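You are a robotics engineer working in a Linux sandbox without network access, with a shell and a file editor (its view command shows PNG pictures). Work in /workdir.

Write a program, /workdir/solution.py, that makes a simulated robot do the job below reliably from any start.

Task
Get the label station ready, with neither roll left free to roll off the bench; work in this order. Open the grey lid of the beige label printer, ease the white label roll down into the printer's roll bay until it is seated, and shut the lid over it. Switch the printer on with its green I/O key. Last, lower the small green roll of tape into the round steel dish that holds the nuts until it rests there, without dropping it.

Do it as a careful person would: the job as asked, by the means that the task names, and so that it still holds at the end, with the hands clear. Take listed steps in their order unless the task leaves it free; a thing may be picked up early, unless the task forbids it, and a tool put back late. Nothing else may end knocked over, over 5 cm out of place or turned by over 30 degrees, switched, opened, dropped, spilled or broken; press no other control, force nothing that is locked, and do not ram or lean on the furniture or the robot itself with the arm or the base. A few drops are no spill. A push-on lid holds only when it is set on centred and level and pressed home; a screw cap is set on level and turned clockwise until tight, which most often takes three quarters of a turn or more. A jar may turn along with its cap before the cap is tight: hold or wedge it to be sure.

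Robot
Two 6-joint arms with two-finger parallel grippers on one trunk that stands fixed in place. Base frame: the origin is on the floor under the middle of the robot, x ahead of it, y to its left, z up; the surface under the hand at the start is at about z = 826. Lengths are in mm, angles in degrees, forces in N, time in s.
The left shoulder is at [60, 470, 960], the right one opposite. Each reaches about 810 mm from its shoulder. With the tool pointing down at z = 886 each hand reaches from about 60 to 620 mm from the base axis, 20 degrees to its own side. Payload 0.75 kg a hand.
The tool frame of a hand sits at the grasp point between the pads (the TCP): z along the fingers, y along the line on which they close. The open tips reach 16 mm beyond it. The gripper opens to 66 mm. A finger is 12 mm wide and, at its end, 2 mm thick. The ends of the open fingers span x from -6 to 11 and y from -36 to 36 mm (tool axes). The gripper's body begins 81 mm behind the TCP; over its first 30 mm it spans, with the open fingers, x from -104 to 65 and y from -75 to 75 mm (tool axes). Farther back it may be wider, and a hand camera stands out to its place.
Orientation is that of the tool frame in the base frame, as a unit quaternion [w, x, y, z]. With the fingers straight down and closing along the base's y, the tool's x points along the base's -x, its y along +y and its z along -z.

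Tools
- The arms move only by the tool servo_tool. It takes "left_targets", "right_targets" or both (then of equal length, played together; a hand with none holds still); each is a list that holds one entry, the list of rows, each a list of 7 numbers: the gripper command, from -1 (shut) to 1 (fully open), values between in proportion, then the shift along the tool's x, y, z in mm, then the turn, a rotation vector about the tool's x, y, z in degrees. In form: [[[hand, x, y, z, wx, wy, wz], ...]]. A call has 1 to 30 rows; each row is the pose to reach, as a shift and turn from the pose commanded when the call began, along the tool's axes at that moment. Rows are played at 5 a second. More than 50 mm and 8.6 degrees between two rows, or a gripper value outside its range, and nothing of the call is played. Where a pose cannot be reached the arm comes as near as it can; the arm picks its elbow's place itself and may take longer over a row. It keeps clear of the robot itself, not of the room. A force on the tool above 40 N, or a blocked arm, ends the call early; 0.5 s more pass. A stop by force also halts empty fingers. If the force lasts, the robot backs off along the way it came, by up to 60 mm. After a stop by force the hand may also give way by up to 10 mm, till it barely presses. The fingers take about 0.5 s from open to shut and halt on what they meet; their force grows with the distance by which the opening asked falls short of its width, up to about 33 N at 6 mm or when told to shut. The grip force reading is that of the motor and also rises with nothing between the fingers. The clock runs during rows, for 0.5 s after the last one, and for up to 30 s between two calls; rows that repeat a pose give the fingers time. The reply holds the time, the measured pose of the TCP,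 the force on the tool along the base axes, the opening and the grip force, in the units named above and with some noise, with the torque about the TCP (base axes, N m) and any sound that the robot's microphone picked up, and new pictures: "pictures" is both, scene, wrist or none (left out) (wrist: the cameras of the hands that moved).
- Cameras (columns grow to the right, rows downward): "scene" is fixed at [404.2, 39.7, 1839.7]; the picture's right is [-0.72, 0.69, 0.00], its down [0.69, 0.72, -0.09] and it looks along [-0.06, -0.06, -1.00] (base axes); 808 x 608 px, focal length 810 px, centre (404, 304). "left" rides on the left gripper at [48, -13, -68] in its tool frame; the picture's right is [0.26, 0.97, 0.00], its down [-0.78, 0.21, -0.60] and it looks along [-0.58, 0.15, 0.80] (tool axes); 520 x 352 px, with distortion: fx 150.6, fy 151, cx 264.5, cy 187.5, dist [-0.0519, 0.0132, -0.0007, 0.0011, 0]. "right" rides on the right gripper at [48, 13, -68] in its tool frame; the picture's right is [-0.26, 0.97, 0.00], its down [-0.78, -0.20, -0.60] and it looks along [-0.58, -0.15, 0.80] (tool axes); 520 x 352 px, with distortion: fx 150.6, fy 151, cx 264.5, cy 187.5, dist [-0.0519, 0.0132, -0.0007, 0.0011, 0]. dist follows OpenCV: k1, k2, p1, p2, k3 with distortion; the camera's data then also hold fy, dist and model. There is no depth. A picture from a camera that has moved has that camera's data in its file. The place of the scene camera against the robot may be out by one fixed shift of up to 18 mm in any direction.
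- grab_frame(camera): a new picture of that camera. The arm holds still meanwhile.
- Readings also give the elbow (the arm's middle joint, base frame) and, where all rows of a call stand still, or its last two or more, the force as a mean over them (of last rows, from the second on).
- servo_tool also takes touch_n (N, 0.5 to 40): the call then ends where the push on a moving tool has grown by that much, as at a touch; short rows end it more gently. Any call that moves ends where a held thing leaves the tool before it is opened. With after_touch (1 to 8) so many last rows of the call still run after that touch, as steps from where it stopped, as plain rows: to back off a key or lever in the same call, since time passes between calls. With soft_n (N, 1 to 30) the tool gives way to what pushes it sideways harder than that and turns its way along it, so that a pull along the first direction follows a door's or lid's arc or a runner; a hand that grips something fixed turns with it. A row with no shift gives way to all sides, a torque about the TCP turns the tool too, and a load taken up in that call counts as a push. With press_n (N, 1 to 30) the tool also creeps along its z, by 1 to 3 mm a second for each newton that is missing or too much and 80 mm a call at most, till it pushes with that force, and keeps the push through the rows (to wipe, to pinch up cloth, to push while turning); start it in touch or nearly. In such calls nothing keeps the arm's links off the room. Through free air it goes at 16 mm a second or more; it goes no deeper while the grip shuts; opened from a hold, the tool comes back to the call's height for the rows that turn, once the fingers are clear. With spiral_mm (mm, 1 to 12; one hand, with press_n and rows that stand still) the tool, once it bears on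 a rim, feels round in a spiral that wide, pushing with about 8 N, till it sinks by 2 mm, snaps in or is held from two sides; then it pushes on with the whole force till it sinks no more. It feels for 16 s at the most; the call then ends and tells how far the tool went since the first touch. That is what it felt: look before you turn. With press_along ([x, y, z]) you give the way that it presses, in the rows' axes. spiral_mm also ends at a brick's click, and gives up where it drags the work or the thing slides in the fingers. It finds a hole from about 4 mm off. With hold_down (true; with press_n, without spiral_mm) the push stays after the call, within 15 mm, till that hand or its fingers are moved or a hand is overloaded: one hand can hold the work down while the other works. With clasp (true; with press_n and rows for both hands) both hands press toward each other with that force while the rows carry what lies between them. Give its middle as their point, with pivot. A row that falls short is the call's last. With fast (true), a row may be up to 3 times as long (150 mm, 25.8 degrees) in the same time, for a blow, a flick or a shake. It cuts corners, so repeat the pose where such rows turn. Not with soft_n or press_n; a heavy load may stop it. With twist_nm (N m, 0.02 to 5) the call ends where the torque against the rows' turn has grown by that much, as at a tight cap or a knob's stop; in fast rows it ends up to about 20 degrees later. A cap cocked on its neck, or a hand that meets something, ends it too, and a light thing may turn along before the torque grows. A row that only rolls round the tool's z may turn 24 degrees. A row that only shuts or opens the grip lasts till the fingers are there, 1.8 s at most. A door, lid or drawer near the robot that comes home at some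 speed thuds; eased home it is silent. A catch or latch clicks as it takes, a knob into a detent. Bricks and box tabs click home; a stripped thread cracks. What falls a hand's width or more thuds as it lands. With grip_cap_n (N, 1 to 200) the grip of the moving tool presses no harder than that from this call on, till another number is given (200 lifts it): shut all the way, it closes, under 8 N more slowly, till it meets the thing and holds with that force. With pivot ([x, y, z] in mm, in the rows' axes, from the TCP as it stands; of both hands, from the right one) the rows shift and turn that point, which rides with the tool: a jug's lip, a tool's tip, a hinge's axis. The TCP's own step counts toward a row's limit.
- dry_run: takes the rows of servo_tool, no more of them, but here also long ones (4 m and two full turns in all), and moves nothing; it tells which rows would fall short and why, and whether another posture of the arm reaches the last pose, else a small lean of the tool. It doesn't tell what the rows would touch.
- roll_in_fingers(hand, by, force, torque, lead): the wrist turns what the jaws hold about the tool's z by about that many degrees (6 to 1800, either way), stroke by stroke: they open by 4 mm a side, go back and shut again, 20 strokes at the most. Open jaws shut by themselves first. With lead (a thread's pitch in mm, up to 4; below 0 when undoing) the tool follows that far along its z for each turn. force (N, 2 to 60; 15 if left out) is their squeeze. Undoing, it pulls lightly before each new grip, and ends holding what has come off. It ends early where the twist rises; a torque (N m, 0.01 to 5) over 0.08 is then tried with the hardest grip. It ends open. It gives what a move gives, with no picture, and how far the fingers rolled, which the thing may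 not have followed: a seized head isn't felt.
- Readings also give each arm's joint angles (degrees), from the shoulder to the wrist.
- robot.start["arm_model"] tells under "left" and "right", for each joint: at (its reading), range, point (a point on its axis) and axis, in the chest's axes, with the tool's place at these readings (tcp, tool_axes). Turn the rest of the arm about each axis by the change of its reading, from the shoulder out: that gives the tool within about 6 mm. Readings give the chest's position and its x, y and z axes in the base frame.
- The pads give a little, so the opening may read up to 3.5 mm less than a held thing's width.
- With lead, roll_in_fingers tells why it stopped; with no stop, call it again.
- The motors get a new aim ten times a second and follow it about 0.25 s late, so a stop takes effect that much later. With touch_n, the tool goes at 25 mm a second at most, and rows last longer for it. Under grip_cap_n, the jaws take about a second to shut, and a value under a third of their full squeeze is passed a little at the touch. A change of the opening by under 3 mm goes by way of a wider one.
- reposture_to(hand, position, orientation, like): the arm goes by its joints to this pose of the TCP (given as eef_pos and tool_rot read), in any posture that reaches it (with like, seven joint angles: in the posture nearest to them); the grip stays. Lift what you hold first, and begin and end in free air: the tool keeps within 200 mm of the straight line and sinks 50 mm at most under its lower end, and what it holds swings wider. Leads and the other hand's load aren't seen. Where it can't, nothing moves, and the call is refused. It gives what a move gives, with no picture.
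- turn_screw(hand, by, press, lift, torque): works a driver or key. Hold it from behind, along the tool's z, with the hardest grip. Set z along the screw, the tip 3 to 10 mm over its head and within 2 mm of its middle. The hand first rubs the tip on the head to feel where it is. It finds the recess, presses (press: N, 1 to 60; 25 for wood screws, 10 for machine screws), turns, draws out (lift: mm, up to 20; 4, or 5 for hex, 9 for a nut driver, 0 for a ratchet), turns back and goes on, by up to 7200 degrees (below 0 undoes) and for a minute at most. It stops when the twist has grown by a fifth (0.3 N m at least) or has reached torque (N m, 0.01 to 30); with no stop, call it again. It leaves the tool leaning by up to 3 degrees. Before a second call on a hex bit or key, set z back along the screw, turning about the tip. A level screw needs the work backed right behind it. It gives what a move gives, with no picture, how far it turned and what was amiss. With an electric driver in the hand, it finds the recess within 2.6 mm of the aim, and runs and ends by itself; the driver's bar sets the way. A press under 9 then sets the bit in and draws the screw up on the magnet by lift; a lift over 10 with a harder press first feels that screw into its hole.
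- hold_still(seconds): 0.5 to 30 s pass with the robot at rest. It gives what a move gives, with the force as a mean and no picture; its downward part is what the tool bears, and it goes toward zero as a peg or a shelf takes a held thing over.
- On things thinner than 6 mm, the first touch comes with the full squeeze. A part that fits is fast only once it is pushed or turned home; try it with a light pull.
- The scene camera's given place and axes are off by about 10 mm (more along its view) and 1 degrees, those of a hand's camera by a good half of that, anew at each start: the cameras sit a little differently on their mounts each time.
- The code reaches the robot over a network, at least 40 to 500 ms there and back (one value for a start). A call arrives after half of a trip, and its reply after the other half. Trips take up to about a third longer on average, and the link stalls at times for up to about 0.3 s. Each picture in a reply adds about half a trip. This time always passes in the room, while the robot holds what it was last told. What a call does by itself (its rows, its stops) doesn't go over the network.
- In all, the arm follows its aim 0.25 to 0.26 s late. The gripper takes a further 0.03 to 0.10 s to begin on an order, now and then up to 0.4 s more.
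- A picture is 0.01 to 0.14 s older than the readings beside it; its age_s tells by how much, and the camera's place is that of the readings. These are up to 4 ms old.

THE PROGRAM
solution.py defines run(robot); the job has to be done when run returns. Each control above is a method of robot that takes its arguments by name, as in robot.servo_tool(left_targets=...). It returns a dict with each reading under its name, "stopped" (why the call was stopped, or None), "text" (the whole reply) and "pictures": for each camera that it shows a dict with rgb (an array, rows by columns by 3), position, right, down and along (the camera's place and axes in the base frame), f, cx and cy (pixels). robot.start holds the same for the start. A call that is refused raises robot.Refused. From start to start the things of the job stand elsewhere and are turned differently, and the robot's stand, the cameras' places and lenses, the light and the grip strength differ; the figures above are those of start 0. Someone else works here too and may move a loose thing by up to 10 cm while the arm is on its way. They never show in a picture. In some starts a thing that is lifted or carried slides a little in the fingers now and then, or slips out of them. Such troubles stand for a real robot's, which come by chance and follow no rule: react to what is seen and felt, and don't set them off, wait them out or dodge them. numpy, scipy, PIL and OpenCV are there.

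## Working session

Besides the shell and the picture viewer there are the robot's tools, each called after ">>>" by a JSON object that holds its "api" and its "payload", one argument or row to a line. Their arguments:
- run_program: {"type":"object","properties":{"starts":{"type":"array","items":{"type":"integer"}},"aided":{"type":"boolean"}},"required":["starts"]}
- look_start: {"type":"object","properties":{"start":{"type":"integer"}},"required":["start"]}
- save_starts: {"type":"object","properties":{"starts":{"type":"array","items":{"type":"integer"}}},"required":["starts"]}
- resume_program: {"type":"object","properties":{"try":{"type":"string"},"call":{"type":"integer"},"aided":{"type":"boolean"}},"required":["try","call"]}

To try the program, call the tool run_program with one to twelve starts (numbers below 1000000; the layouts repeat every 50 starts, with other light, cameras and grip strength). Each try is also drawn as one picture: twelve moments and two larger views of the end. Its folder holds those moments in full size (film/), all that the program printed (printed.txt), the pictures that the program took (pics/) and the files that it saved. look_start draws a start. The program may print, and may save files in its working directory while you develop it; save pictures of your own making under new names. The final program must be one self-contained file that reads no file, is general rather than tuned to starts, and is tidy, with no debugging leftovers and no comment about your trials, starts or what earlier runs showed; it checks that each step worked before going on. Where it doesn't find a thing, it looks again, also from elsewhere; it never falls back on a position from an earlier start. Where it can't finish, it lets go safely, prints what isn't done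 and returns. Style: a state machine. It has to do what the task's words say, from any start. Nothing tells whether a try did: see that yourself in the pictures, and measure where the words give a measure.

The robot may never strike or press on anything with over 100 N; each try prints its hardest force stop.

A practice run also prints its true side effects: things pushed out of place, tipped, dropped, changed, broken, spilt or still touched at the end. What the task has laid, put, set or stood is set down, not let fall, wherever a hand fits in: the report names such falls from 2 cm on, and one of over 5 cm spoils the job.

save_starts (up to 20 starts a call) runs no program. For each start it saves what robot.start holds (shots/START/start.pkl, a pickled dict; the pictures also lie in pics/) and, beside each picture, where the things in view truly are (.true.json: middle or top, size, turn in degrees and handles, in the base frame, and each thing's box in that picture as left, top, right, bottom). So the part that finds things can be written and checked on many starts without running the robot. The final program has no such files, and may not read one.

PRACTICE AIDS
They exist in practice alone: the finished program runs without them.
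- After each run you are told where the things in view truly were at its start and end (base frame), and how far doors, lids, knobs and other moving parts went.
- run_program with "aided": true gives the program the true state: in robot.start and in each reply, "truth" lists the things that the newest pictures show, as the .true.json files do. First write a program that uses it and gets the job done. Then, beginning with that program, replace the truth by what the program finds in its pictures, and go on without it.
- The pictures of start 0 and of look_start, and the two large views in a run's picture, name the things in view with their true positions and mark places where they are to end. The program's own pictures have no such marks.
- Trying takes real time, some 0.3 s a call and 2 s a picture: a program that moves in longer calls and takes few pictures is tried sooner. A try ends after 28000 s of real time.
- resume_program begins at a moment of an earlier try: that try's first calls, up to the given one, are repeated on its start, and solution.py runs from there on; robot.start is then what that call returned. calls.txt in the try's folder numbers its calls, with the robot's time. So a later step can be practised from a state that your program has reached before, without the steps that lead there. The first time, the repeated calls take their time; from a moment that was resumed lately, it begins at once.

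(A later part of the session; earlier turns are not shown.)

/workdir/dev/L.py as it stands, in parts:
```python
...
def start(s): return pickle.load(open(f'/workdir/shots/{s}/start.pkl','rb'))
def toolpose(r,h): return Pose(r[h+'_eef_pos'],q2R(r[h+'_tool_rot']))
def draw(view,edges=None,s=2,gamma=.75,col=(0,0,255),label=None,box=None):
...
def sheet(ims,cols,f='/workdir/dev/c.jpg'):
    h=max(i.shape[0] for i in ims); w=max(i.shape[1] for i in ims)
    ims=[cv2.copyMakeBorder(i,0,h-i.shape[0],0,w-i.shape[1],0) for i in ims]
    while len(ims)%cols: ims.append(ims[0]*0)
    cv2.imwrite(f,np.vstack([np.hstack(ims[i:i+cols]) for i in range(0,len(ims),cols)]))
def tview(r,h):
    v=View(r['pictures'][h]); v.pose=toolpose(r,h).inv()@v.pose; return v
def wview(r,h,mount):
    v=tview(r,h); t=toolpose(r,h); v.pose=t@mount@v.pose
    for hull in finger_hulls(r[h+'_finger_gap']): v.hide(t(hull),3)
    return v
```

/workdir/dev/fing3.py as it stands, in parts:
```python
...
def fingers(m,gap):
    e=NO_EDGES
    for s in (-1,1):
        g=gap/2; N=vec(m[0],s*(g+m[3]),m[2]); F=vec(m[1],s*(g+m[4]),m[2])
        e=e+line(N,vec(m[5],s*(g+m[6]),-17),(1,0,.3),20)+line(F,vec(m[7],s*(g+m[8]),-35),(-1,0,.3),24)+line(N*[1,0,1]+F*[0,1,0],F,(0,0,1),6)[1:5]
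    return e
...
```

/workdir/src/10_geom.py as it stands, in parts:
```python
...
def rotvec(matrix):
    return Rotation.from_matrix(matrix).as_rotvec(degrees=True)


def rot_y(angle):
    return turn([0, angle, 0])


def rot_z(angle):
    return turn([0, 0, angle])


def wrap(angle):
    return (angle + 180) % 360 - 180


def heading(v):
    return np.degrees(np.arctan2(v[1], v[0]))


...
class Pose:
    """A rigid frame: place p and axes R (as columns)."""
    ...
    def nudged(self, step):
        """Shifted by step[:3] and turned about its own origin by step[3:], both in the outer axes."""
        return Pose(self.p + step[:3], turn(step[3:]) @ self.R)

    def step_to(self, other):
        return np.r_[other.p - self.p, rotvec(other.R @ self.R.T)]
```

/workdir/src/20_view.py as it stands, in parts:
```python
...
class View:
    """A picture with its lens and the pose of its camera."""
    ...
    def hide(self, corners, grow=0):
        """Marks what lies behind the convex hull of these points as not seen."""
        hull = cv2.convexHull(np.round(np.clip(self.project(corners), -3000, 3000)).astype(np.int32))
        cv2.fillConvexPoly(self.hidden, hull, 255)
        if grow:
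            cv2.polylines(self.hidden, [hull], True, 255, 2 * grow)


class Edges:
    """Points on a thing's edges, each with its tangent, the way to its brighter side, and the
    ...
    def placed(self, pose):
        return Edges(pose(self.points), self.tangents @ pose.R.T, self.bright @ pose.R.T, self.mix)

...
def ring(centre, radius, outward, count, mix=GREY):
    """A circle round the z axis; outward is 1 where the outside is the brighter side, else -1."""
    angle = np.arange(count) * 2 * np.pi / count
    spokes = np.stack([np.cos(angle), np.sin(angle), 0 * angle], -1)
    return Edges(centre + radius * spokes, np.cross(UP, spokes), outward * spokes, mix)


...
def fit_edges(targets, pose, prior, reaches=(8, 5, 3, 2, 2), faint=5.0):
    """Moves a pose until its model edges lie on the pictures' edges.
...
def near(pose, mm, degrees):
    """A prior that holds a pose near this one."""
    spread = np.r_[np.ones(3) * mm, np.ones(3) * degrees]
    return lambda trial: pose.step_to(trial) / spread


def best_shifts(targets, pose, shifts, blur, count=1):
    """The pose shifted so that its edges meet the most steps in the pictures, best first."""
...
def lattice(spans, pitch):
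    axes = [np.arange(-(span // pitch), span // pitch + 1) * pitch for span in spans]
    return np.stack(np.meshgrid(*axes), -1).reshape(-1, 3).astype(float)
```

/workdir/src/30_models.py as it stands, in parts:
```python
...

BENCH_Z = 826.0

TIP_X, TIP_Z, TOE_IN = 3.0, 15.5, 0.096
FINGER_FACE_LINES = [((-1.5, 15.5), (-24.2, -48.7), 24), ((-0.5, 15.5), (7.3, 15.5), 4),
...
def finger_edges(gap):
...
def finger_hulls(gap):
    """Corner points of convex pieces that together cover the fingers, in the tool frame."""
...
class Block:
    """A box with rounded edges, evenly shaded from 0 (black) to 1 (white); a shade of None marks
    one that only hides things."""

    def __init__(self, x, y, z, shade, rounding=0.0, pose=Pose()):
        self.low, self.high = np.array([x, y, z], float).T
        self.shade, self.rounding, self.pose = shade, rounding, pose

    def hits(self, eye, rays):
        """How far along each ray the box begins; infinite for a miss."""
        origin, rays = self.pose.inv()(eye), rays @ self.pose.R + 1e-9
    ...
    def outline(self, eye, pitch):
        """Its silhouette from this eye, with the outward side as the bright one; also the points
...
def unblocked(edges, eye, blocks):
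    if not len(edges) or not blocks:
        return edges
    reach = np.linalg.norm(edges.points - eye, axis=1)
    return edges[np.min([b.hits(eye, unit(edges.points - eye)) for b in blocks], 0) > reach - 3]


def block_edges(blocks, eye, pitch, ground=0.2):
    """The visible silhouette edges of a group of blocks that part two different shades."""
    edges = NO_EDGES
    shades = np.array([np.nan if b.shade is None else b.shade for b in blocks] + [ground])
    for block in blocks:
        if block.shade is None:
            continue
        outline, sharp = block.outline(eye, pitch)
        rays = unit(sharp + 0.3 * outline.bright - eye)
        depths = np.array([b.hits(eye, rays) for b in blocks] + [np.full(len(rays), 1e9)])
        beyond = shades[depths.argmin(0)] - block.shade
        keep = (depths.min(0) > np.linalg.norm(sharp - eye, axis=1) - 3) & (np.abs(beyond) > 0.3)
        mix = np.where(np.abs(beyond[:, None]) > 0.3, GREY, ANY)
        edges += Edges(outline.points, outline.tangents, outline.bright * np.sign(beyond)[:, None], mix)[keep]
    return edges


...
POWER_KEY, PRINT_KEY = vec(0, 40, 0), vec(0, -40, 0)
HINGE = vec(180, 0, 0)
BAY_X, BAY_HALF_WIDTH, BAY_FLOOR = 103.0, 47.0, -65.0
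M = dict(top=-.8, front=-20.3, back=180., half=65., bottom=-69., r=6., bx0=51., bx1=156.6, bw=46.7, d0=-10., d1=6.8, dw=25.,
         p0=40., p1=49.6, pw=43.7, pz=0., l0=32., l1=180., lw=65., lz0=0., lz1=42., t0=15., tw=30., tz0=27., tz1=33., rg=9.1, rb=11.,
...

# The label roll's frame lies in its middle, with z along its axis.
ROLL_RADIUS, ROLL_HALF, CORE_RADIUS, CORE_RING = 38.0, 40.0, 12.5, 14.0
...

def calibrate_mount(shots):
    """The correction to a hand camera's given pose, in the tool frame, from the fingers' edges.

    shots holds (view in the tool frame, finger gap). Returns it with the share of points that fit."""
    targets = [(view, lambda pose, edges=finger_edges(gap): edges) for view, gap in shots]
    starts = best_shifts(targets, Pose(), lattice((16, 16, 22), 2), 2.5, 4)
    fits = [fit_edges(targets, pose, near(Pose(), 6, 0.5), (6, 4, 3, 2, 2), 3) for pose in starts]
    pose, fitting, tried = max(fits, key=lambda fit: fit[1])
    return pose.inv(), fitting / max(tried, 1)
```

View /workdir/dev/c.jpg

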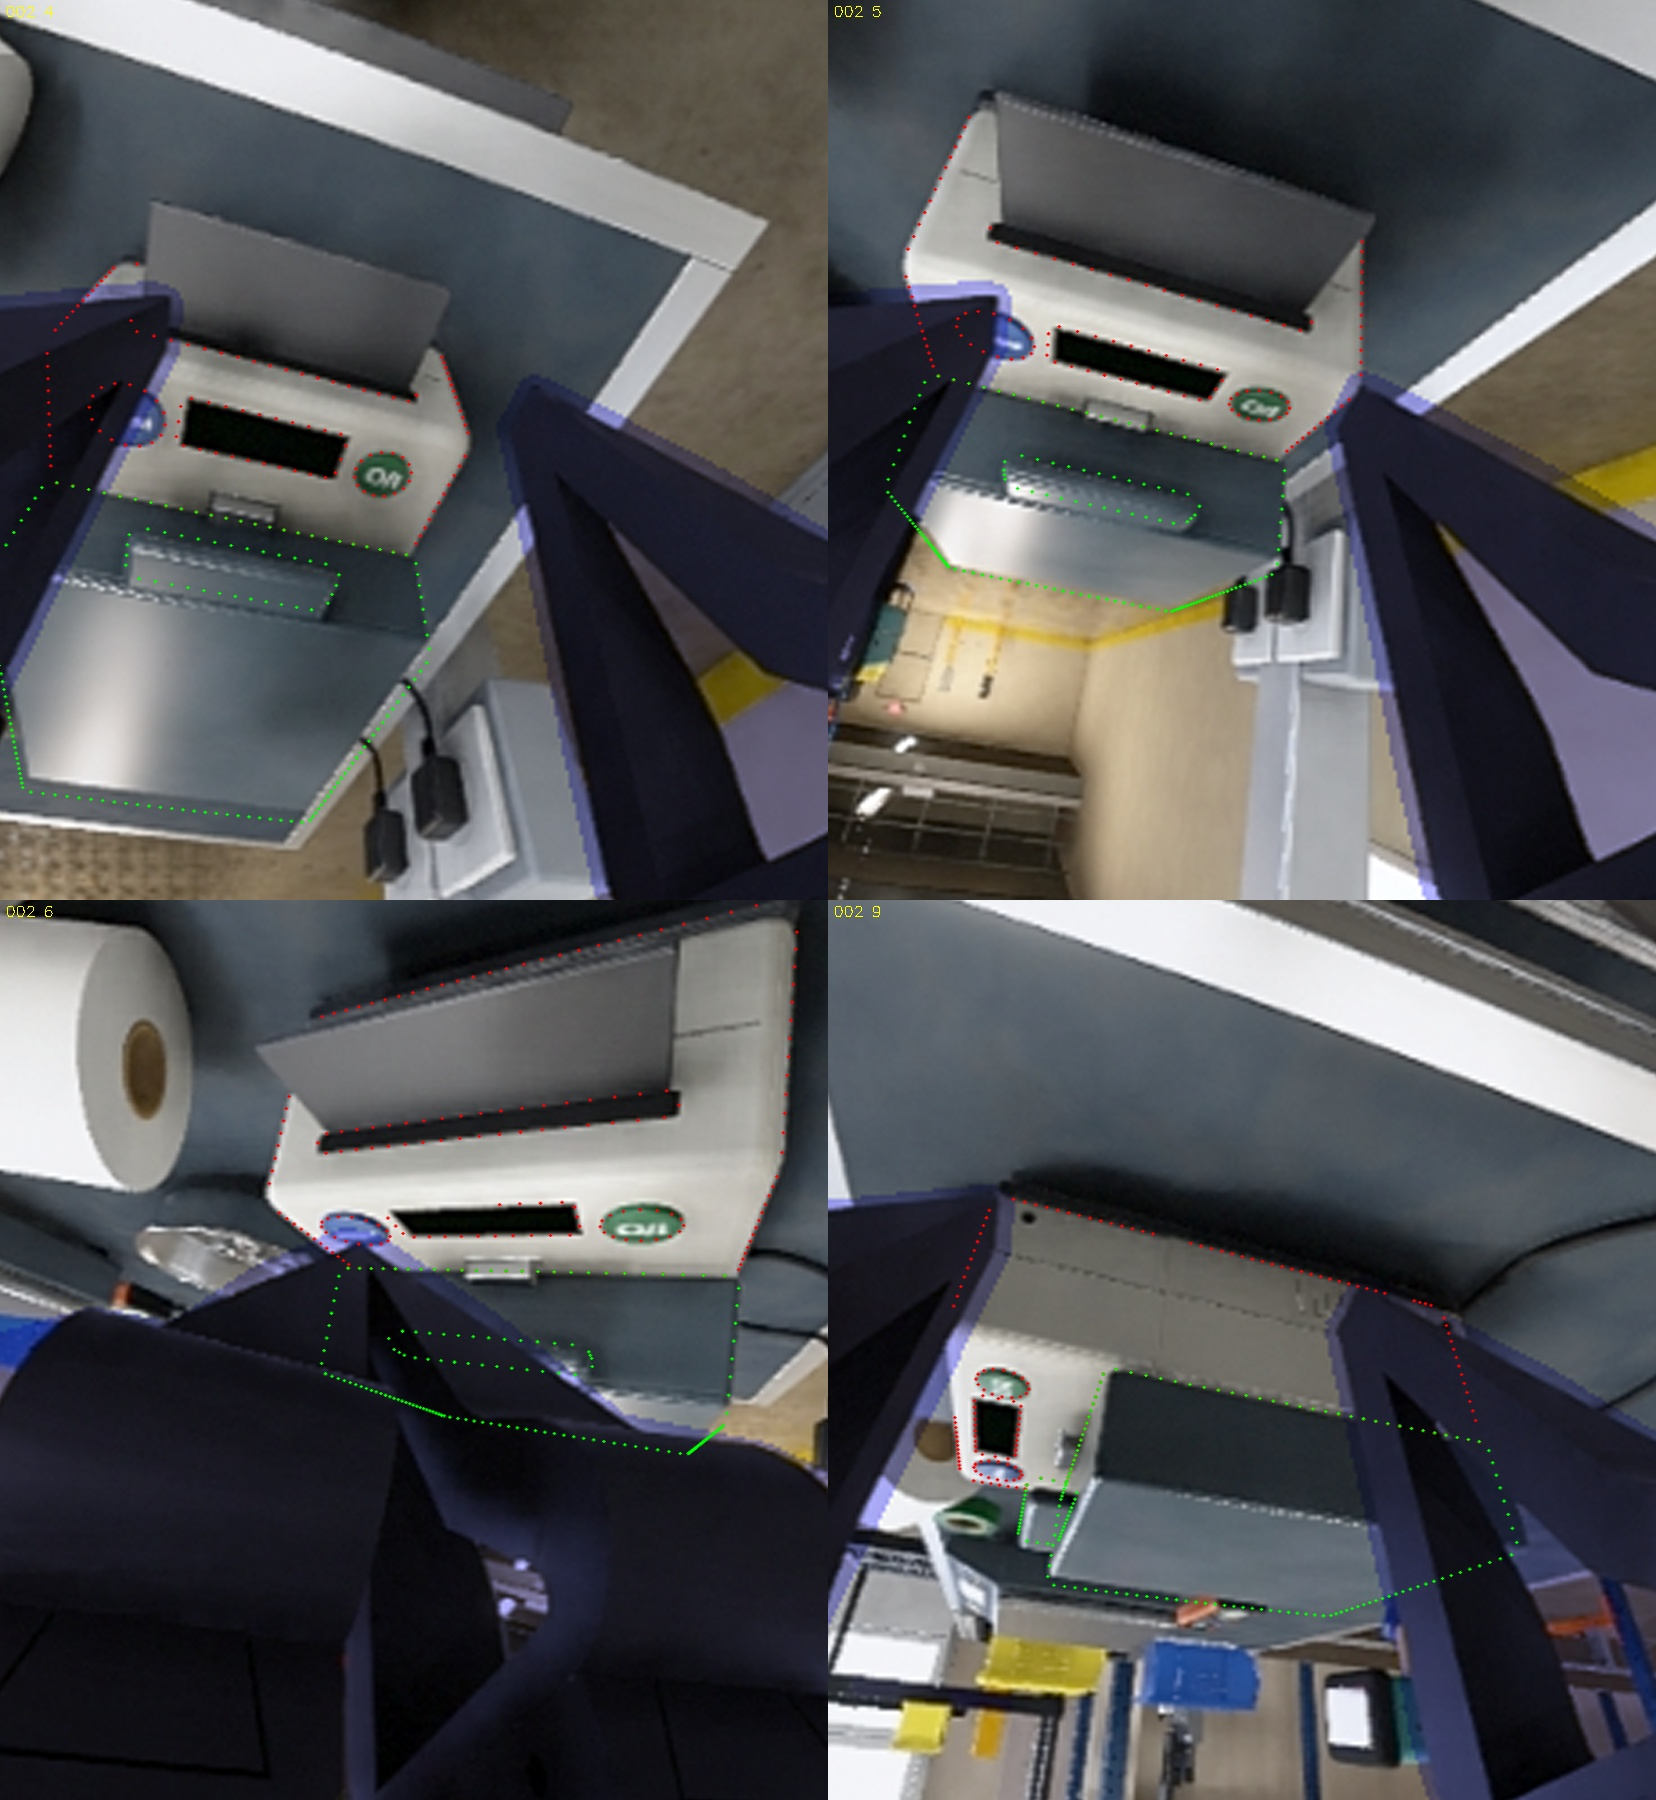

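```bash
cd /workdir; python - <<'EOF'
s=open('src/30_models.py').read()
a=s.index("M = dict("); b=s.index("# The label roll's frame")
s=s[:a]+'''BODY_BLOCKS = [Block((-20, 51), (-65, 65), (-69, -1), LIGHT, 6), Block((157, 180), (-65, 65), (-69, -1), LIGHT, 6),
               Block((51, 157), (47, 65), (-69, -1), LIGHT, 6), Block((51, 157), (-65, -47), (-69, -1), LIGHT, 6),
               Block((51, 157), (-47, 47), (-69, BAY_FLOOR), DARK),            # floor of the bay
               Block((-10, 6.8), (-25, 25), (-2, -0.7), DARK),                 # display
               Block((40, 49.7), (-43.7, 43.7), (-10, 0), DARK, 4.9),          # platen
               Block((-21, -19), (-45.5, 45.5), (-21.8, -16.4), DARK),         # label slot
               Block((-56, -20), (-45, 45), (-30, -23), None)]                 # tray


def lid_pose(angle):
    """Carries points of the shut lid to where they are at this opening."""
    return Pose(HINGE, rot_y(angle)) @ Pose(-HINGE)


def lid_blocks(angle):
    return [Block((32.5, 180), (-64, 64), (0.4, 41), DARK, 1, lid_pose(angle)),
            Block((16, 32.5), (-30, 30), (29, 35), DARK, 2, lid_pose(angle))]  # tab


def printer_edges(eye, lid_angle):
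    blocks = BODY_BLOCKS + lid_blocks(lid_angle)
    keys = ring(POWER_KEY, 9.1, 1, 16, vec(0.7, 0, 0.3)) + ring(PRINT_KEY, 11, 1, 16, vec(0.7, 0.3, 0))
    return block_edges(blocks, eye, 5.0) + (unblocked(keys, eye, blocks) if eye[2] > 5 else NO_EDGES)


'''+s[b:]
s=s.replace("BENCH_Z = 826.0\n","BENCH_Z = 826.0\nLIGHT, DARK = 1.0, 0.0\n")
s=s.replace("def block_edges(blocks, eye, pitch, ground=0.2):","def block_edges(blocks, eye, pitch):").replace("+ [ground])","+ [DARK])")
s=s.replace("""        mix = np.where(np.abs(beyond[:, None]) > 0.3, GREY, ANY)
        edges += Edges(outline.points, outline.tangents, outline.bright * np.sign(beyond)[:, None], mix)[keep]""","""        edges += Edges(outline.points, outline.tangents, outline.bright * beyond[:, None])[keep]""")
s=s.replace("(np.abs(beyond) > 0.3)","(np.abs(beyond) == 1)")
s=s.replace('''"""A box with rounded edges, evenly shaded from 0 (black) to 1 (white); a shade of None marks
    one that only hides things."""''','''"""A box with rounded edges, LIGHT or DARK; a shade of None marks one that only hides things."""''')
s=s.replace("def __init__(self, x, y, z, shade, rounding=0.0","def __init__(self, x, y, z, shade=None, rounding=0.0")
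open('src/30_models.py','w').write(s)
EOF
cat dev/fric.py dev/reach.py dev/e6.py dev/e7.py; cat runs/008_start7/printed.txt | cut -c1-260 | head -20; python - <<'EOF'
import pickle
log=pickle.load(open('/workdir/runs/004_start0/log.pkl','rb'))
print([t for t in log[-4][1]['truth'] if 'bay' in t['name']]); print(log[-4][1].keys()); print(log[6][1]['text'])
EOF
```

```text
import sys; sys.path.insert(0,'dev')
from xlib import *
np.set_printoptions(precision=2,suppress=True)
for f in sys.argv[1:]:
    D=pickle.load(open(f+'/data.pkl','rb')); rows=[]
    for h,p,Q,r,k in D:
        j=joints(r,h); qc=ikn(h,p,Q,j); qm=ikn(h,r[h+'_eef_pos'],q2R(r[h+'_tool_rot']),j)
        rows.append((k,qc,qm,j))
    for g in range(4):
        G=rows[g*34:(g+1)*34]
        E=np.array([r[2]-r[1] for r in G]); M=np.diff(np.array([r[2] for r in G]),axis=0)
        print(f,g,'model-read',np.mean([r[2]-r[3] for r in G],0))
        for j in range(6):
            up=E[1:,j][M[:,j]>.3]; dn=E[1:,j][M[:,j]<-.3]
            print('   j',j,'up %.2f+-%.2f  down %.2f+-%.2f'%(up.mean(),up.std(),dn.mean(),dn.std()),'holdmove %.2f'%max(abs(M[i-1,j]) for i in range(1,34) if G[i][0]=='hold'),end=';' if j%3<2 else '\n')
import sys; sys.path.insert(0,'dev')
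from xlib import *
def best(h,p,Q):
    q,sp=ik(h,p,Q); out=[]
    for qq in (q, q*[1,1,1,1,-1,1]+[0,0,0,-180*np.sign(q[3]),0,-180*np.sign(q[5])]):
        m=min(175-abs(qq[3]),175-abs(qq[5]),126-qq[4],qq[4]+105,qq[1]+104,70-qq[1],178-qq[2])
        out.append((m,qq))
    m,qq=max(out,key=lambda t:t[0]); return m,qq,sp
for c in ([335,-20],[235,-20],[235,-235],[405,-235],[405,20],[305,20]):
    print('roll',c)
    for az in range(-60,181,20):
        Q=ori(az,50,90); d=np.array([np.cos(np.radians(az)),np.sin(np.radians(az)),0])
        tip=np.array([*c,864])-28*d; up=Q[:,1]*np.sign(Q[2,1]); p=tcp(tip+33*up,Q)
        m,q,sp=best('right',p,Q)
        print('  ',az,np.round(q),'spare',round(sp),'W',np.round(p-200*Q[:,2]))
def run(robot):
    x=X(robot); R='right'; L='left'; rng=np.random.default_rng(1); data=[]
    x.go(L,[280,330,1150],ori(),tag='park')
    for h,p0,Q0,lk in ((R,[450,30,1020],ori(90,77,-90),[40,40,80,-80,-50,-15]),(R,[330,-150,980],ori(10,50,-90),[70,20,100,-60,50,20]),(R,[400,-260,950],ori(30,0,0),[40,20,90,0,70,0]),(L,[380,130,1020],ori(-45,10,0),[45,20,90,0,70,0])):
        p0=np.array(p0,float); repost(x,h,p0,Q0,lk); print(x.last['text'][-300:])
        data.append((h,*x.cmd[h],x.last,'rep'))
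        import io,contextlib
        with contextlib.redirect_stdout(io.StringIO()):
          for i in range(30):
            sc=[3,10,30][i%3]
            p=np.clip(x.cmd[h][0]+rng.uniform(-1,1,3)*sc,p0-30,p0+30)
            Q=Rv(rng.uniform(-3,3,3))@Q0 if i%3==2 else x.cmd[h][1]
            x.go(h,p,Q,step=[30,6][i%2]); data.append((h,*x.cmd[h],x.last,'mv'))
            if i%10==9:
                x.last=robot.hold_still(seconds=2); data.append((h,*x.cmd[h],x.last,'hold'))
    pickle.dump(data,open('data.pkl','wb'))
def run(robot):
    x=X(robot); R='right'; L='left'
    x.go(L,[330,520,1000],ori(20,0),tag='park')
    x.go(R,[420,-470,1000],ori(0,0),tag='park')
    for g in (1,.4,-.2,-1):
        r=robot.servo_tool(left_targets=[[[g,0,0,0,0,0,0]]*3],right_targets=[[[g,0,0,0,0,0,0]]*3],pictures='wrist'); x.log.append(('gap',r))
    x.save()
park       t1.9 l p [ 330.1  519.3 1005.9] err [ 0.1 -0.7  5.9] [-0.  -0.5 -0.4] F [2.3 0.4 7.3] gap 66.3 0.1 J [-10. -15. 117.   0.  78.   9.] 
park       t5.0 r p [ 418.6 -467.8 1002.4] err [-1.4  2.2  2.4] [ 0.5 -0.   0.1] F [-3.   1.2  2.9] gap 66.1 0.0 J [  0.   1. 100.   0.  79.  -0.] 
[{'name': "printer's roll bay", 'top': [508.0, 44.0, 838.0], 'size': [92.0, 104.0], 'yaw': -90.0}]
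dict_keys(['stopped', 'text', 't', 'left_eef_pos', 'left_tool_rot', 'left_force', 'left_ft_torque', 'left_finger_gap', 'left_finger_force', 'left_joint angles', 'left_elbow', 'right_eef_pos', 'right_tool_rot', 'right_force', 'right_ft_torque', 'right_finger_gap', 'right_finger_force', 'right_joint angles', 'right_elbow', "left joints allow a turn about the tool's z of", 'chest position', 'chest axes', 'truth', 'pictures'])
t: 11.6
left_eef_pos: [422.7, 55.0, 933.4]
left_tool_rot: [0.595, 0.21, 0.76, -0.156]
left_force: [-5.6, 3.8, -12.4]
left_ft_torque: [-0.09, -0.3, 0.05]
left_finger_gap: 0.0
left_finger_force: 25.5
left_joint angles: [58.4, 24.1, 0.0, 115.1, -136.7, 42.0, 151.7]
left_elbow: [155.0, 314.4, 1209.7]
right_eef_pos: [282.1, -379.2, 1147.9]
right_tool_rot: [-0.003, 0.002, 1.0, 0.001]
right_force: [5.7, 2.3, 4.5]
right_ft_torque: [-0.11, 0.1, -0.06]
right_finger_gap: 66.1
right_finger_force: 0.1
right_joint angles: [22.1, -20.1, 0.0, 93.5, 0.2, 106.8, 22.3]
right_elbow: [18.0, -488.8, 1262.8]
left joints allow a turn about the tool's z of: [320.0, -20.0]
chest position: [0.2, 0.3, 959.9]
chest axes: [[1.0, 0.0, 0.0001], [0.0, 1.0, -0.0001], [-0.0001, 0.0001, 1.0]]
```

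```bash
cd /workdir; cat > src/40_arm.py <<'EOF'
# ---------------------------------------------------------------- the arms

SHOULDER = vec(60, 470, 960)
UPPER_ARM, FOREARM, WRIST_TO_TCP, ELBOW_OFFSET = 305.9, 300.0, 199.7, 11.3
JOINT_LOW, JOINT_HIGH = vec(-175, -104, 2, -175, -105, -175), vec(175, 70, 178, 175, 126, 175)
# Friction leaves a joint this far from its command, by the way that it last turned.
PLAY_RISING, PLAY_FALLING = vec(-0.15, 0.05, -0.07, -0.2, -0.2, -0.25), vec(0.2, 2.1, 0.9, 0.2, 0.28, 0.17)
WIDE, SHUT = 66.0, 0.0


class Trouble(Exception):
    """A step did not go as planned."""


def pointing(azimuth, dip, roll=0.0):
    """Axes of a tool that points this way, dipped below the level; at roll 0 its camera is underneath."""
    return rot_z(azimuth) @ rot_y(dip - 90) @ np.diag([-1.0, 1.0, -1.0]) @ rot_z(roll)


def tool_at(point, axes, spot=vec(TIP_X, 0, TIP_Z)):
    """The tool pose that brings a spot of the tool (the finger tips, unless told) to this point."""
    return Pose(point - axes @ spot, axes)


def between(start, end, mm, degrees):
    """Evenly spaced poses after start, up to end."""
    step = start.step_to(end)
    count = int(np.ceil(max(np.linalg.norm(step[:3]) / mm, np.linalg.norm(step[3:]) / degrees, 1e-3)))
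    return [start.nudged(step * (k + 1) / count) for k in range(count)]


class Arm:
    """One arm: its kinematics, its moves with the joints' play made up for, and its camera."""

    def __init__(self, robot, name):
        self.robot, self.name = robot, name
        self.side = 1 if name == "right" else -1
        self.shoulder = SHOULDER * vec(1, -self.side, 1)
        self.play = {True: PLAY_RISING.copy(), False: PLAY_FALLING.copy()}
        self.rising = np.ones(6, bool)
        self.opening, self.mount = WIDE, Pose()
        self.read(robot.start)
        self.command = self.pose

    def read(self, reply):
        self.reply = reply
        w, x, y, z = reply[self.name + "_tool_rot"]
        self.pose = Pose(reply[self.name + "_eef_pos"], Rotation.from_quat([x, y, z, w]).as_matrix())
        self.gap = reply[self.name + "_finger_gap"]
        self.joints = self.solve(self.pose, np.delete(reply[self.name + "_joint angles"], 2))

    def links(self, joints):
        """The elbow, the wrist and the tool pose at these joint angles."""
        q = joints * vec(self.side, 1, 1, self.side, 1, self.side)
        forearm = rot_z(q[0]) @ rot_y(q[1] + q[2])
        elbow = self.shoulder + rot_z(q[0]) @ rot_y(q[1] + ELBOW_OFFSET) @ UP * UPPER_ARM
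        wrist = elbow + FOREARM * forearm[:, 2]
        axes = forearm @ rot_z(q[3]) @ rot_y(q[4]) @ rot_z(q[5])
        return elbow, wrist, Pose(wrist + WRIST_TO_TCP * axes[:, 2], axes)

    def postures(self, pose):
        """The two sets of joint angles for a pose, one for each way that the wrist can bend."""
        wrist = pose.p - WRIST_TO_TCP * pose.R[:, 2] - self.shoulder
        bend = np.arccos(np.clip((wrist @ wrist - UPPER_ARM ** 2 - FOREARM ** 2) / (2 * UPPER_ARM * FOREARM), -1, 1))
        lean = np.degrees(np.arctan2(np.hypot(*wrist[:2]), wrist[2])
                          - np.arctan2(FOREARM * np.sin(bend), UPPER_ARM + FOREARM * np.cos(bend)))
        bend = np.degrees(bend)
        hand = (rot_z(heading(wrist)) @ rot_y(lean + bend)).T @ pose.R
        q = vec(heading(wrist), lean - ELBOW_OFFSET, bend + ELBOW_OFFSET, heading(hand[:, 2]),
                np.degrees(np.arccos(np.clip(hand[2, 2], -1, 1))), 0)
        q[5] = heading((rot_z(q[3]) @ rot_y(q[4])).T @ hand[:, 0])
        q *= vec(self.side, 1, 1, self.side, 1, self.side)
        return q, wrap(q * vec(1, 1, 1, 1, -1, 1) + vec(0, 0, 0, 180, 0, 180))

    def solve(self, pose, like):
        return min(self.postures(pose), key=lambda q: np.abs(wrap(q - like)).sum())

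    @staticmethod
    def leeway(joints):
        """Degrees to the nearest joint limit, or to a stretched elbow."""
        return min(np.min(joints - JOINT_LOW), np.min(JOINT_HIGH - joints), joints[2] - ELBOW_OFFSET - 15)

    def follow(self, *targets, pace=25.0, look=False, free=True, **options):
        """Moves straight through the targets: poses, or pairs of a pose and an opening of the fingers.

        pace is the length of a row. free says that nothing touches the hand, so that the joints' play
        can be learnt from where it ends. Returns why it stopped early, or None."""
        last, joints, turning_point, rows = self.pose, self.joints, self.joints, []
        for target in targets:
            goal, opening = target if isinstance(target, tuple) else (target, self.opening)
            poses = between(last, goal, pace, min(pace / 2, 6))
            for pose, gap in zip(poses, np.linspace(self.opening, opening, len(poses) + 1)[1:]):
                before, joints = joints, self.solve(pose, joints)
                if self.leeway(joints) < 0:
                    raise Trouble(f"the {self.name} arm cannot reach there")
                back = np.where(self.rising, turning_point - joints, joints - turning_point)
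                self.rising = self.rising ^ (back > 0.08)
                turning_point = np.where((back > 0.08) | (back < 0), joints, turning_point)
                play = np.where(self.rising, self.play[True], self.play[False])
                if not rows and pace < 10:
                    rows.append((self.links(before - play)[2], self.opening))
                rows.append((self.links(joints - play)[2], gap))
            last, self.opening = goal, opening
        started = self.joints
        stopped = self.play_rows(rows, look, options)
        if free and not stopped:
            self.learn_play(started)
        return stopped

    def play_rows(self, rows, look, options):
        steps = []
        for pose, gap in rows:
            steps += [(p, gap) for p in between(steps[-1][0] if steps else self.command, pose, 48, 8.3)]
        for first in range(0, len(steps), 30):
            chunk, origin = steps[first:first + 30], self.command.inv()
            table = [[gap / WIDE * 2 - 1, *origin(pose.p), *rotvec(origin.R @ pose.R)] for pose, gap in chunk]
            extra = {"pictures": "wrist"} if look and first + 30 >= len(steps) else {}
            targets = {self.name + "_targets": [np.round(table, 4).tolist()]}
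            self.read(self.robot.servo_tool(**targets, **extra, **options))
            if self.reply["stopped"]:
                self.command = self.pose
                return self.reply["stopped"]
            self.command = chunk[-1][0]
        return None

    def learn_play(self, started):
        lag = self.joints - self.solve(self.command, self.joints)
        for joint in range(3):
            way = bool(self.rising[joint])
            if abs(self.joints[joint] - started[joint]) > 0.15:
                usual = (PLAY_RISING if way else PLAY_FALLING)[joint]
                self.play[way][joint] += 0.7 * (np.clip(lag[joint], usual - 1.2, usual + 1.2) - self.play[way][joint])

    def go(self, *targets, **options):
        """As follow, where an early stop is a trouble."""
        stopped = self.follow(*targets, **options)
        if stopped:
            raise Trouble(f"the {self.name} arm stopped: {stopped}")

    def settle(self, pose, within=1.5):
        """Goes to a pose and corrects until it is there."""
        for _ in range(3):
            miss = self.pose.step_to(pose)
            if np.linalg.norm(miss[:3]) < within and np.linalg.norm(miss[3:]) < 1:
                return
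            self.go(pose, pace=np.clip(np.linalg.norm(miss[:3]) / 2, 6, 20))

    def grip(self, opening, wait=2, **options):
        """Moves the fingers alone."""
        self.opening = opening
        return self.play_rows([(self.command, opening)] * wait, False, options)

    def swing(self, joints):
        """Goes to these joint angles by turning the joints."""
        self.rising = joints > self.joints
        aim = joints - np.where(self.rising, self.play[True], self.play[False])
        pose = self.links(aim)[2]
        x, y, z, w = Rotation.from_matrix(pose.R).as_quat().tolist()
        self.read(self.robot.reposture_to(hand=self.name, position=pose.p.tolist(), orientation=[w, x, y, z],
                                          like=np.insert(aim, 2, 0).tolist()))
        self.command = self.pose if self.reply["stopped"] else pose
        if self.reply["stopped"]:
            raise Trouble(f"the {self.name} arm stopped: {self.reply['stopped']}")

    def raw_view(self, reply):
        """The hand camera's picture of a reply, placed in the tool frame as given."""
        view = View(reply["pictures"][self.name])
        view.pose = self.pose.inv() @ view.pose
        return view

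    def calibrate(self):
        mount, share = calibrate_mount([(self.raw_view(self.reply), self.gap)])
        if share > 0.5:
            self.mount = mount
        return share > 0.5

    def look(self):
        """A new picture of the hand's camera, placed by the arm's readings, the fingers masked."""
        self.read(self.robot.grab_frame(camera=self.name))
        view = self.raw_view(self.reply)
        view.pose = self.pose @ self.mount @ view.pose
        for hull in finger_hulls(self.gap):
            view.hide(self.pose(hull), 3)
        return view


EOF
python - <<'EOF'
import pickle
log=pickle.load(open('/workdir/runs/004_start0/log.pkl','rb'))
import glob
for f in glob.glob('/workdir/runs/*/log.pkl'):
    for tag,r in pickle.load(open(f,'rb')):
        if r['text'].count('\n')<10: print(f,r.keys(),r['text']); break
log=pickle.load(open('/workdir/runs/008_start7/log.pkl','rb'))
for tag,r in log: print(r['left_finger_gap'],r['right_finger_gap'])
EOF
```

```text
/workdir/runs/003_start0/log.pkl dict_keys(['stopped', 'text', 'taken', 'truth', 'pictures']) taken
/workdir/runs/005_start11/log.pkl dict_keys(['stopped', 'text', 'taken', 'truth', 'pictures']) taken
66.3 66.1
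66.3 66.1
66.3 66.1
45.8 46.2
26.2 26.1
0.0 0.0
```

```bash
cd /workdir; cat > dev/fing5.py <<'EOF'
exec(open('/workdir/dev/L.py').read())
log=pickle.load(open('/workdir/runs/008_start7/log.pkl','rb'))
ims=[]
for h in ('right',):
    mount,sh=calibrate_mount([(tview(log[0][1],h),log[0][1][h+'_finger_gap'])]); print(mount.p,sh)
    for tag,r in log:
        v=wview(r,h,mount); ims.append(draw(v,finger_edges(r[h+'_finger_gap']).placed(toolpose(r,h)),s=1.7,gamma=.5))
sheet(ims,2)
EOF
python dev/fing5.py
```

```text
Traceback (most recent call last):
  File "/workdir/dev/fing5.py", line 5, in <module>
    mount,sh=calibrate_mount([(tview(log[0][1],h),log[0][1][h+'_finger_gap'])]); print(mount.p,sh)
                               ~~~~~^^^^^^^^^^^^^
  File "<string>", line 29, in tview
KeyError: 'right'
```

View /workdir/dev/c.jpg

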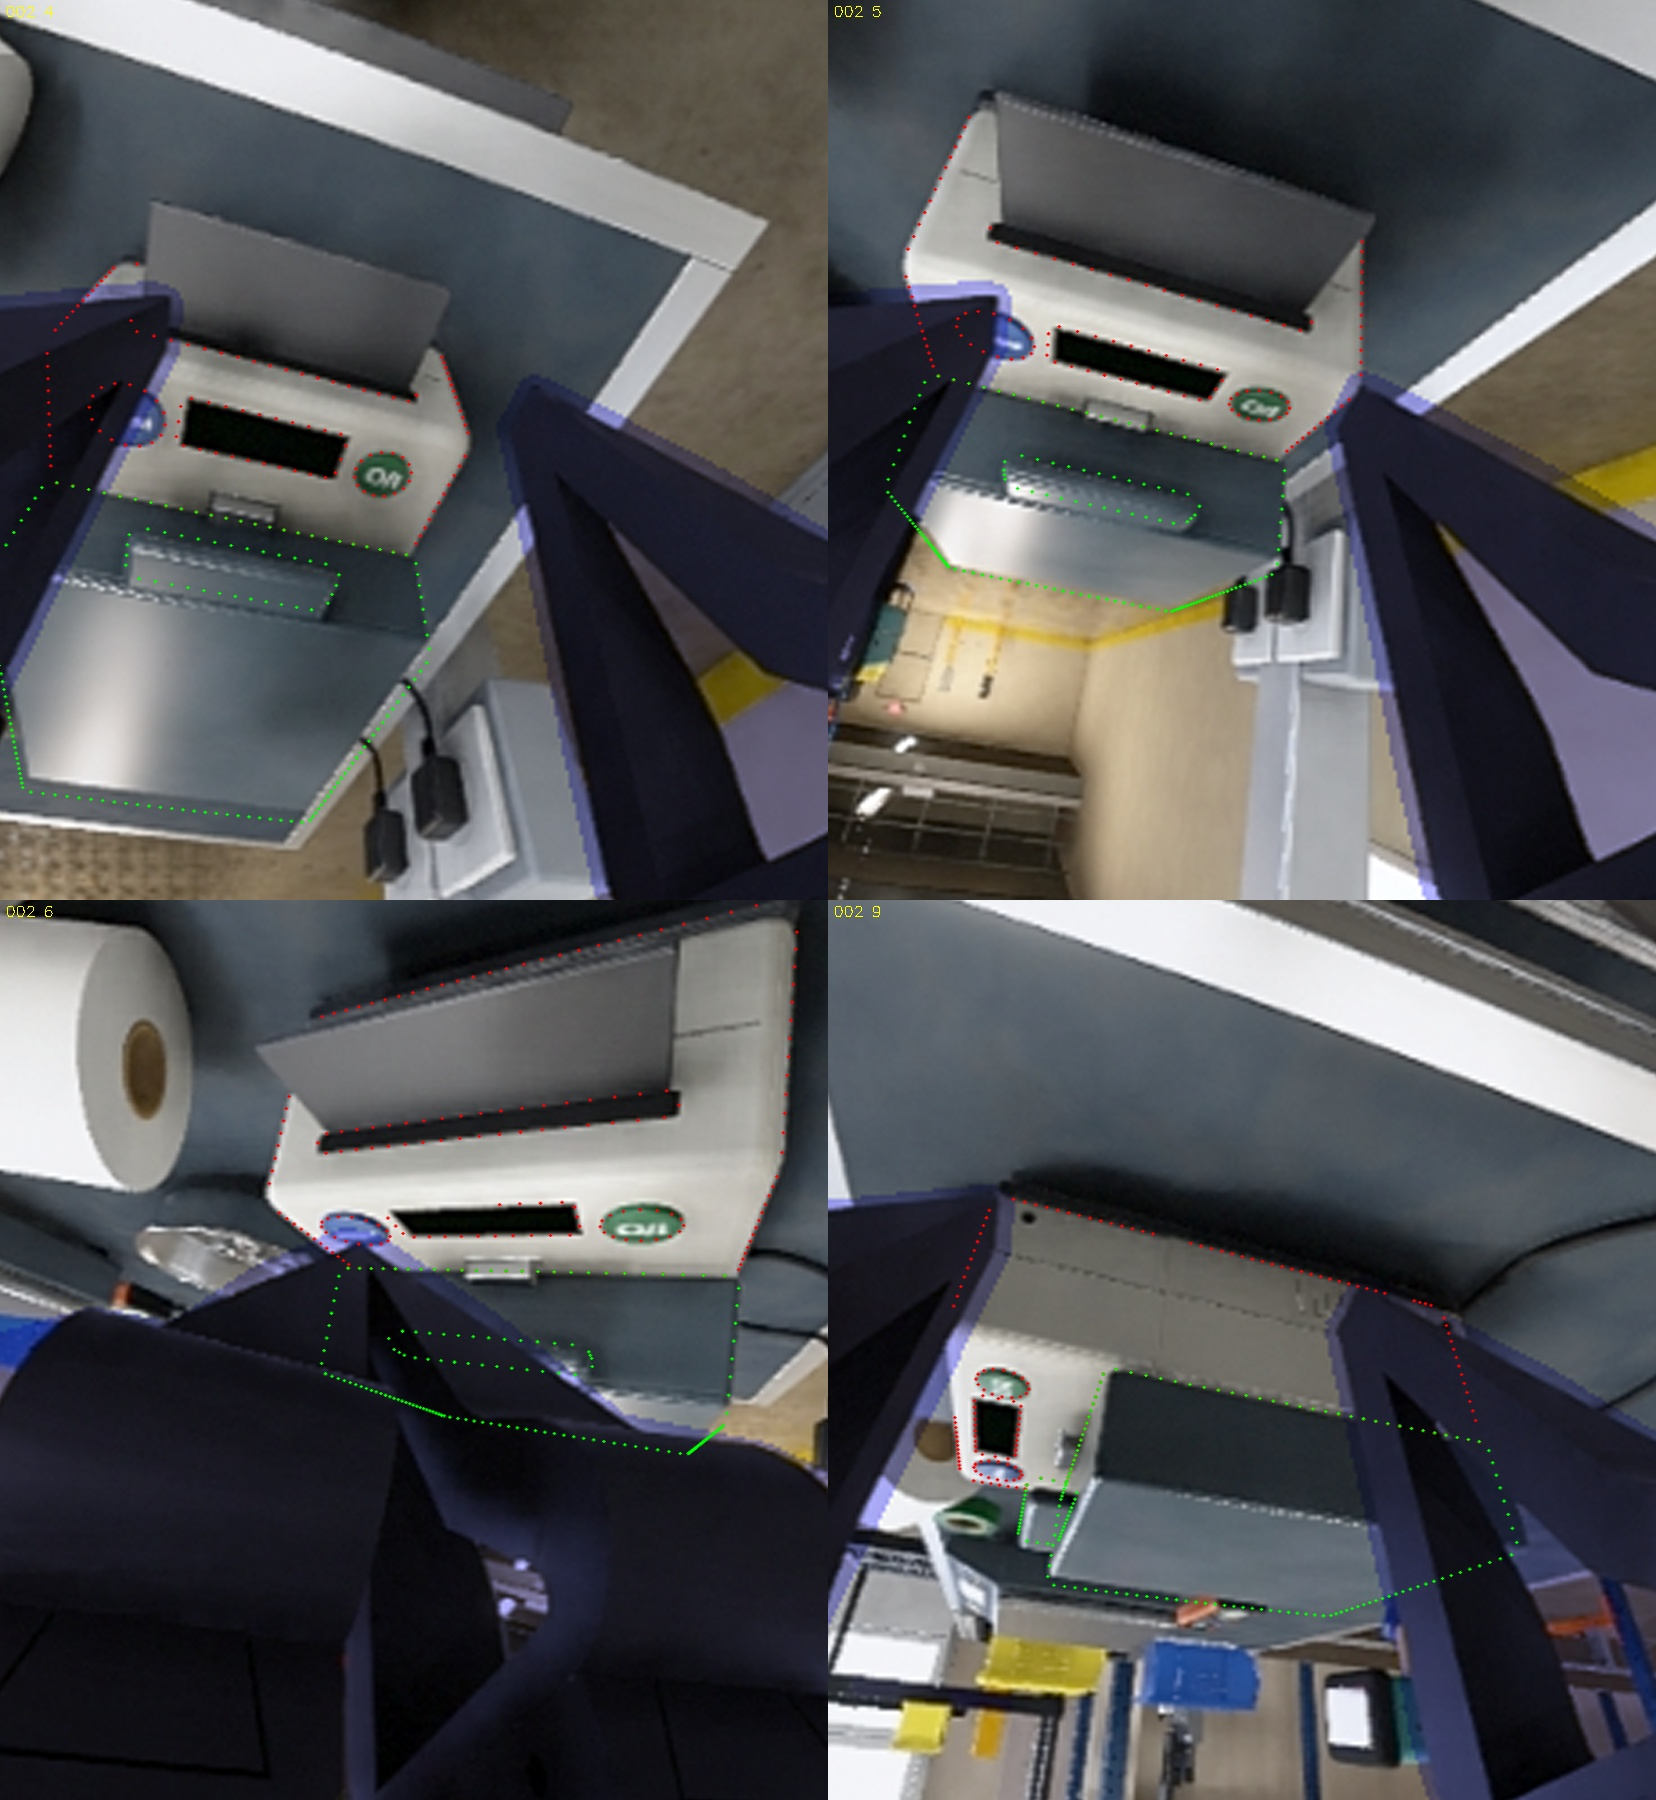

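```bash
cd /workdir; python - <<'EOF'
s=open('src/40_arm.py').read()
a=s.index("    def raw_view")
s=s[:a]+'''    def calibrate(self, picture):
        """Finds from the fingers in a picture where the hand's camera truly sits."""
        view = View(picture)
        view.pose = self.given_camera
        mount, share = calibrate_mount(view, self.gap)
        if share > 0.5:
            self.camera = mount @ self.given_camera
        return share > 0.5

    def look(self):
        """A new picture of the hand's camera, placed by the arm's readings, the fingers masked."""
        view = View(self.robot.grab_frame(camera=self.name)["pictures"][self.name])
        self.pose = view.pose @ self.given_camera.inv()
        view.pose = self.pose @ self.camera
        for hull in finger_hulls(self.gap):
            view.hide(self.pose(hull), 3)
        return view


'''
s=s.replace("""        self.opening, self.mount = WIDE, Pose()
        self.read(robot.start)
        self.command = self.pose
""","""        self.read(robot.start)
        self.command, self.opening = self.pose, WIDE
        self.camera = self.given_camera = self.pose.inv() @ View(robot.start["pictures"][name]).pose
""")
s=s.replace("pace=25.0, look=False, free=True","pace=25.0, free=True").replace("self.play_rows(rows, look, options)","self.play_rows(rows, options)").replace("def play_rows(self, rows, look, options)","def play_rows(self, rows, options)")
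s=s.replace("""            extra = {"pictures": "wrist"} if look and first + 30 >= len(steps) else {}\n""","").replace("**targets, **extra, **options","**targets, **options").replace("* wait, False, options)","* wait, options)")
open('src/40_arm.py','w').write(s)
s=open('src/30_models.py').read()
a=s.index("def calibrate_mount")
s=s[:a]+'''def calibrate_mount(view, gap):
    """The correction to a hand camera's pose in the tool frame, and the share of the fingers' edges that fit."""
    edges = finger_edges(gap)
    targets = [(view, lambda pose: edges)]
    starts = best_shifts(targets, Pose(), lattice((16, 16, 22), 2), 2.5, 4)
    fits = [fit_edges(targets, pose, near(Pose(), 6, 0.5), (6, 4, 3, 2, 2), 3) for pose in starts]
    pose, fitting, tried = max(fits, key=lambda fit: fit[1])
    return pose.inv(), fitting / max(tried, 1)


'''
open('src/30_models.py','w').write(s)
EOF
cat > dev/fing5.py <<'EOF'
exec(open('/workdir/dev/L.py').read())
log=pickle.load(open('/workdir/runs/008_start7/log.pkl','rb'))[2:]
ims=[]
for h in ('right',):
    mount,sh=calibrate_mount(tview(log[0][1],h),log[0][1][h+'_finger_gap']); print(mount.p,sh)
    for tag,r in log:
        v=wview(r,h,mount); ims.append(draw(v,finger_edges(r[h+'_finger_gap']).placed(toolpose(r,h)),s=1.7,gamma=.5))
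sheet(ims,2)
EOF
python dev/fing5.py
```

```text
[ 3.76 -1.13 -0.9 ] 0.926829268292683
```

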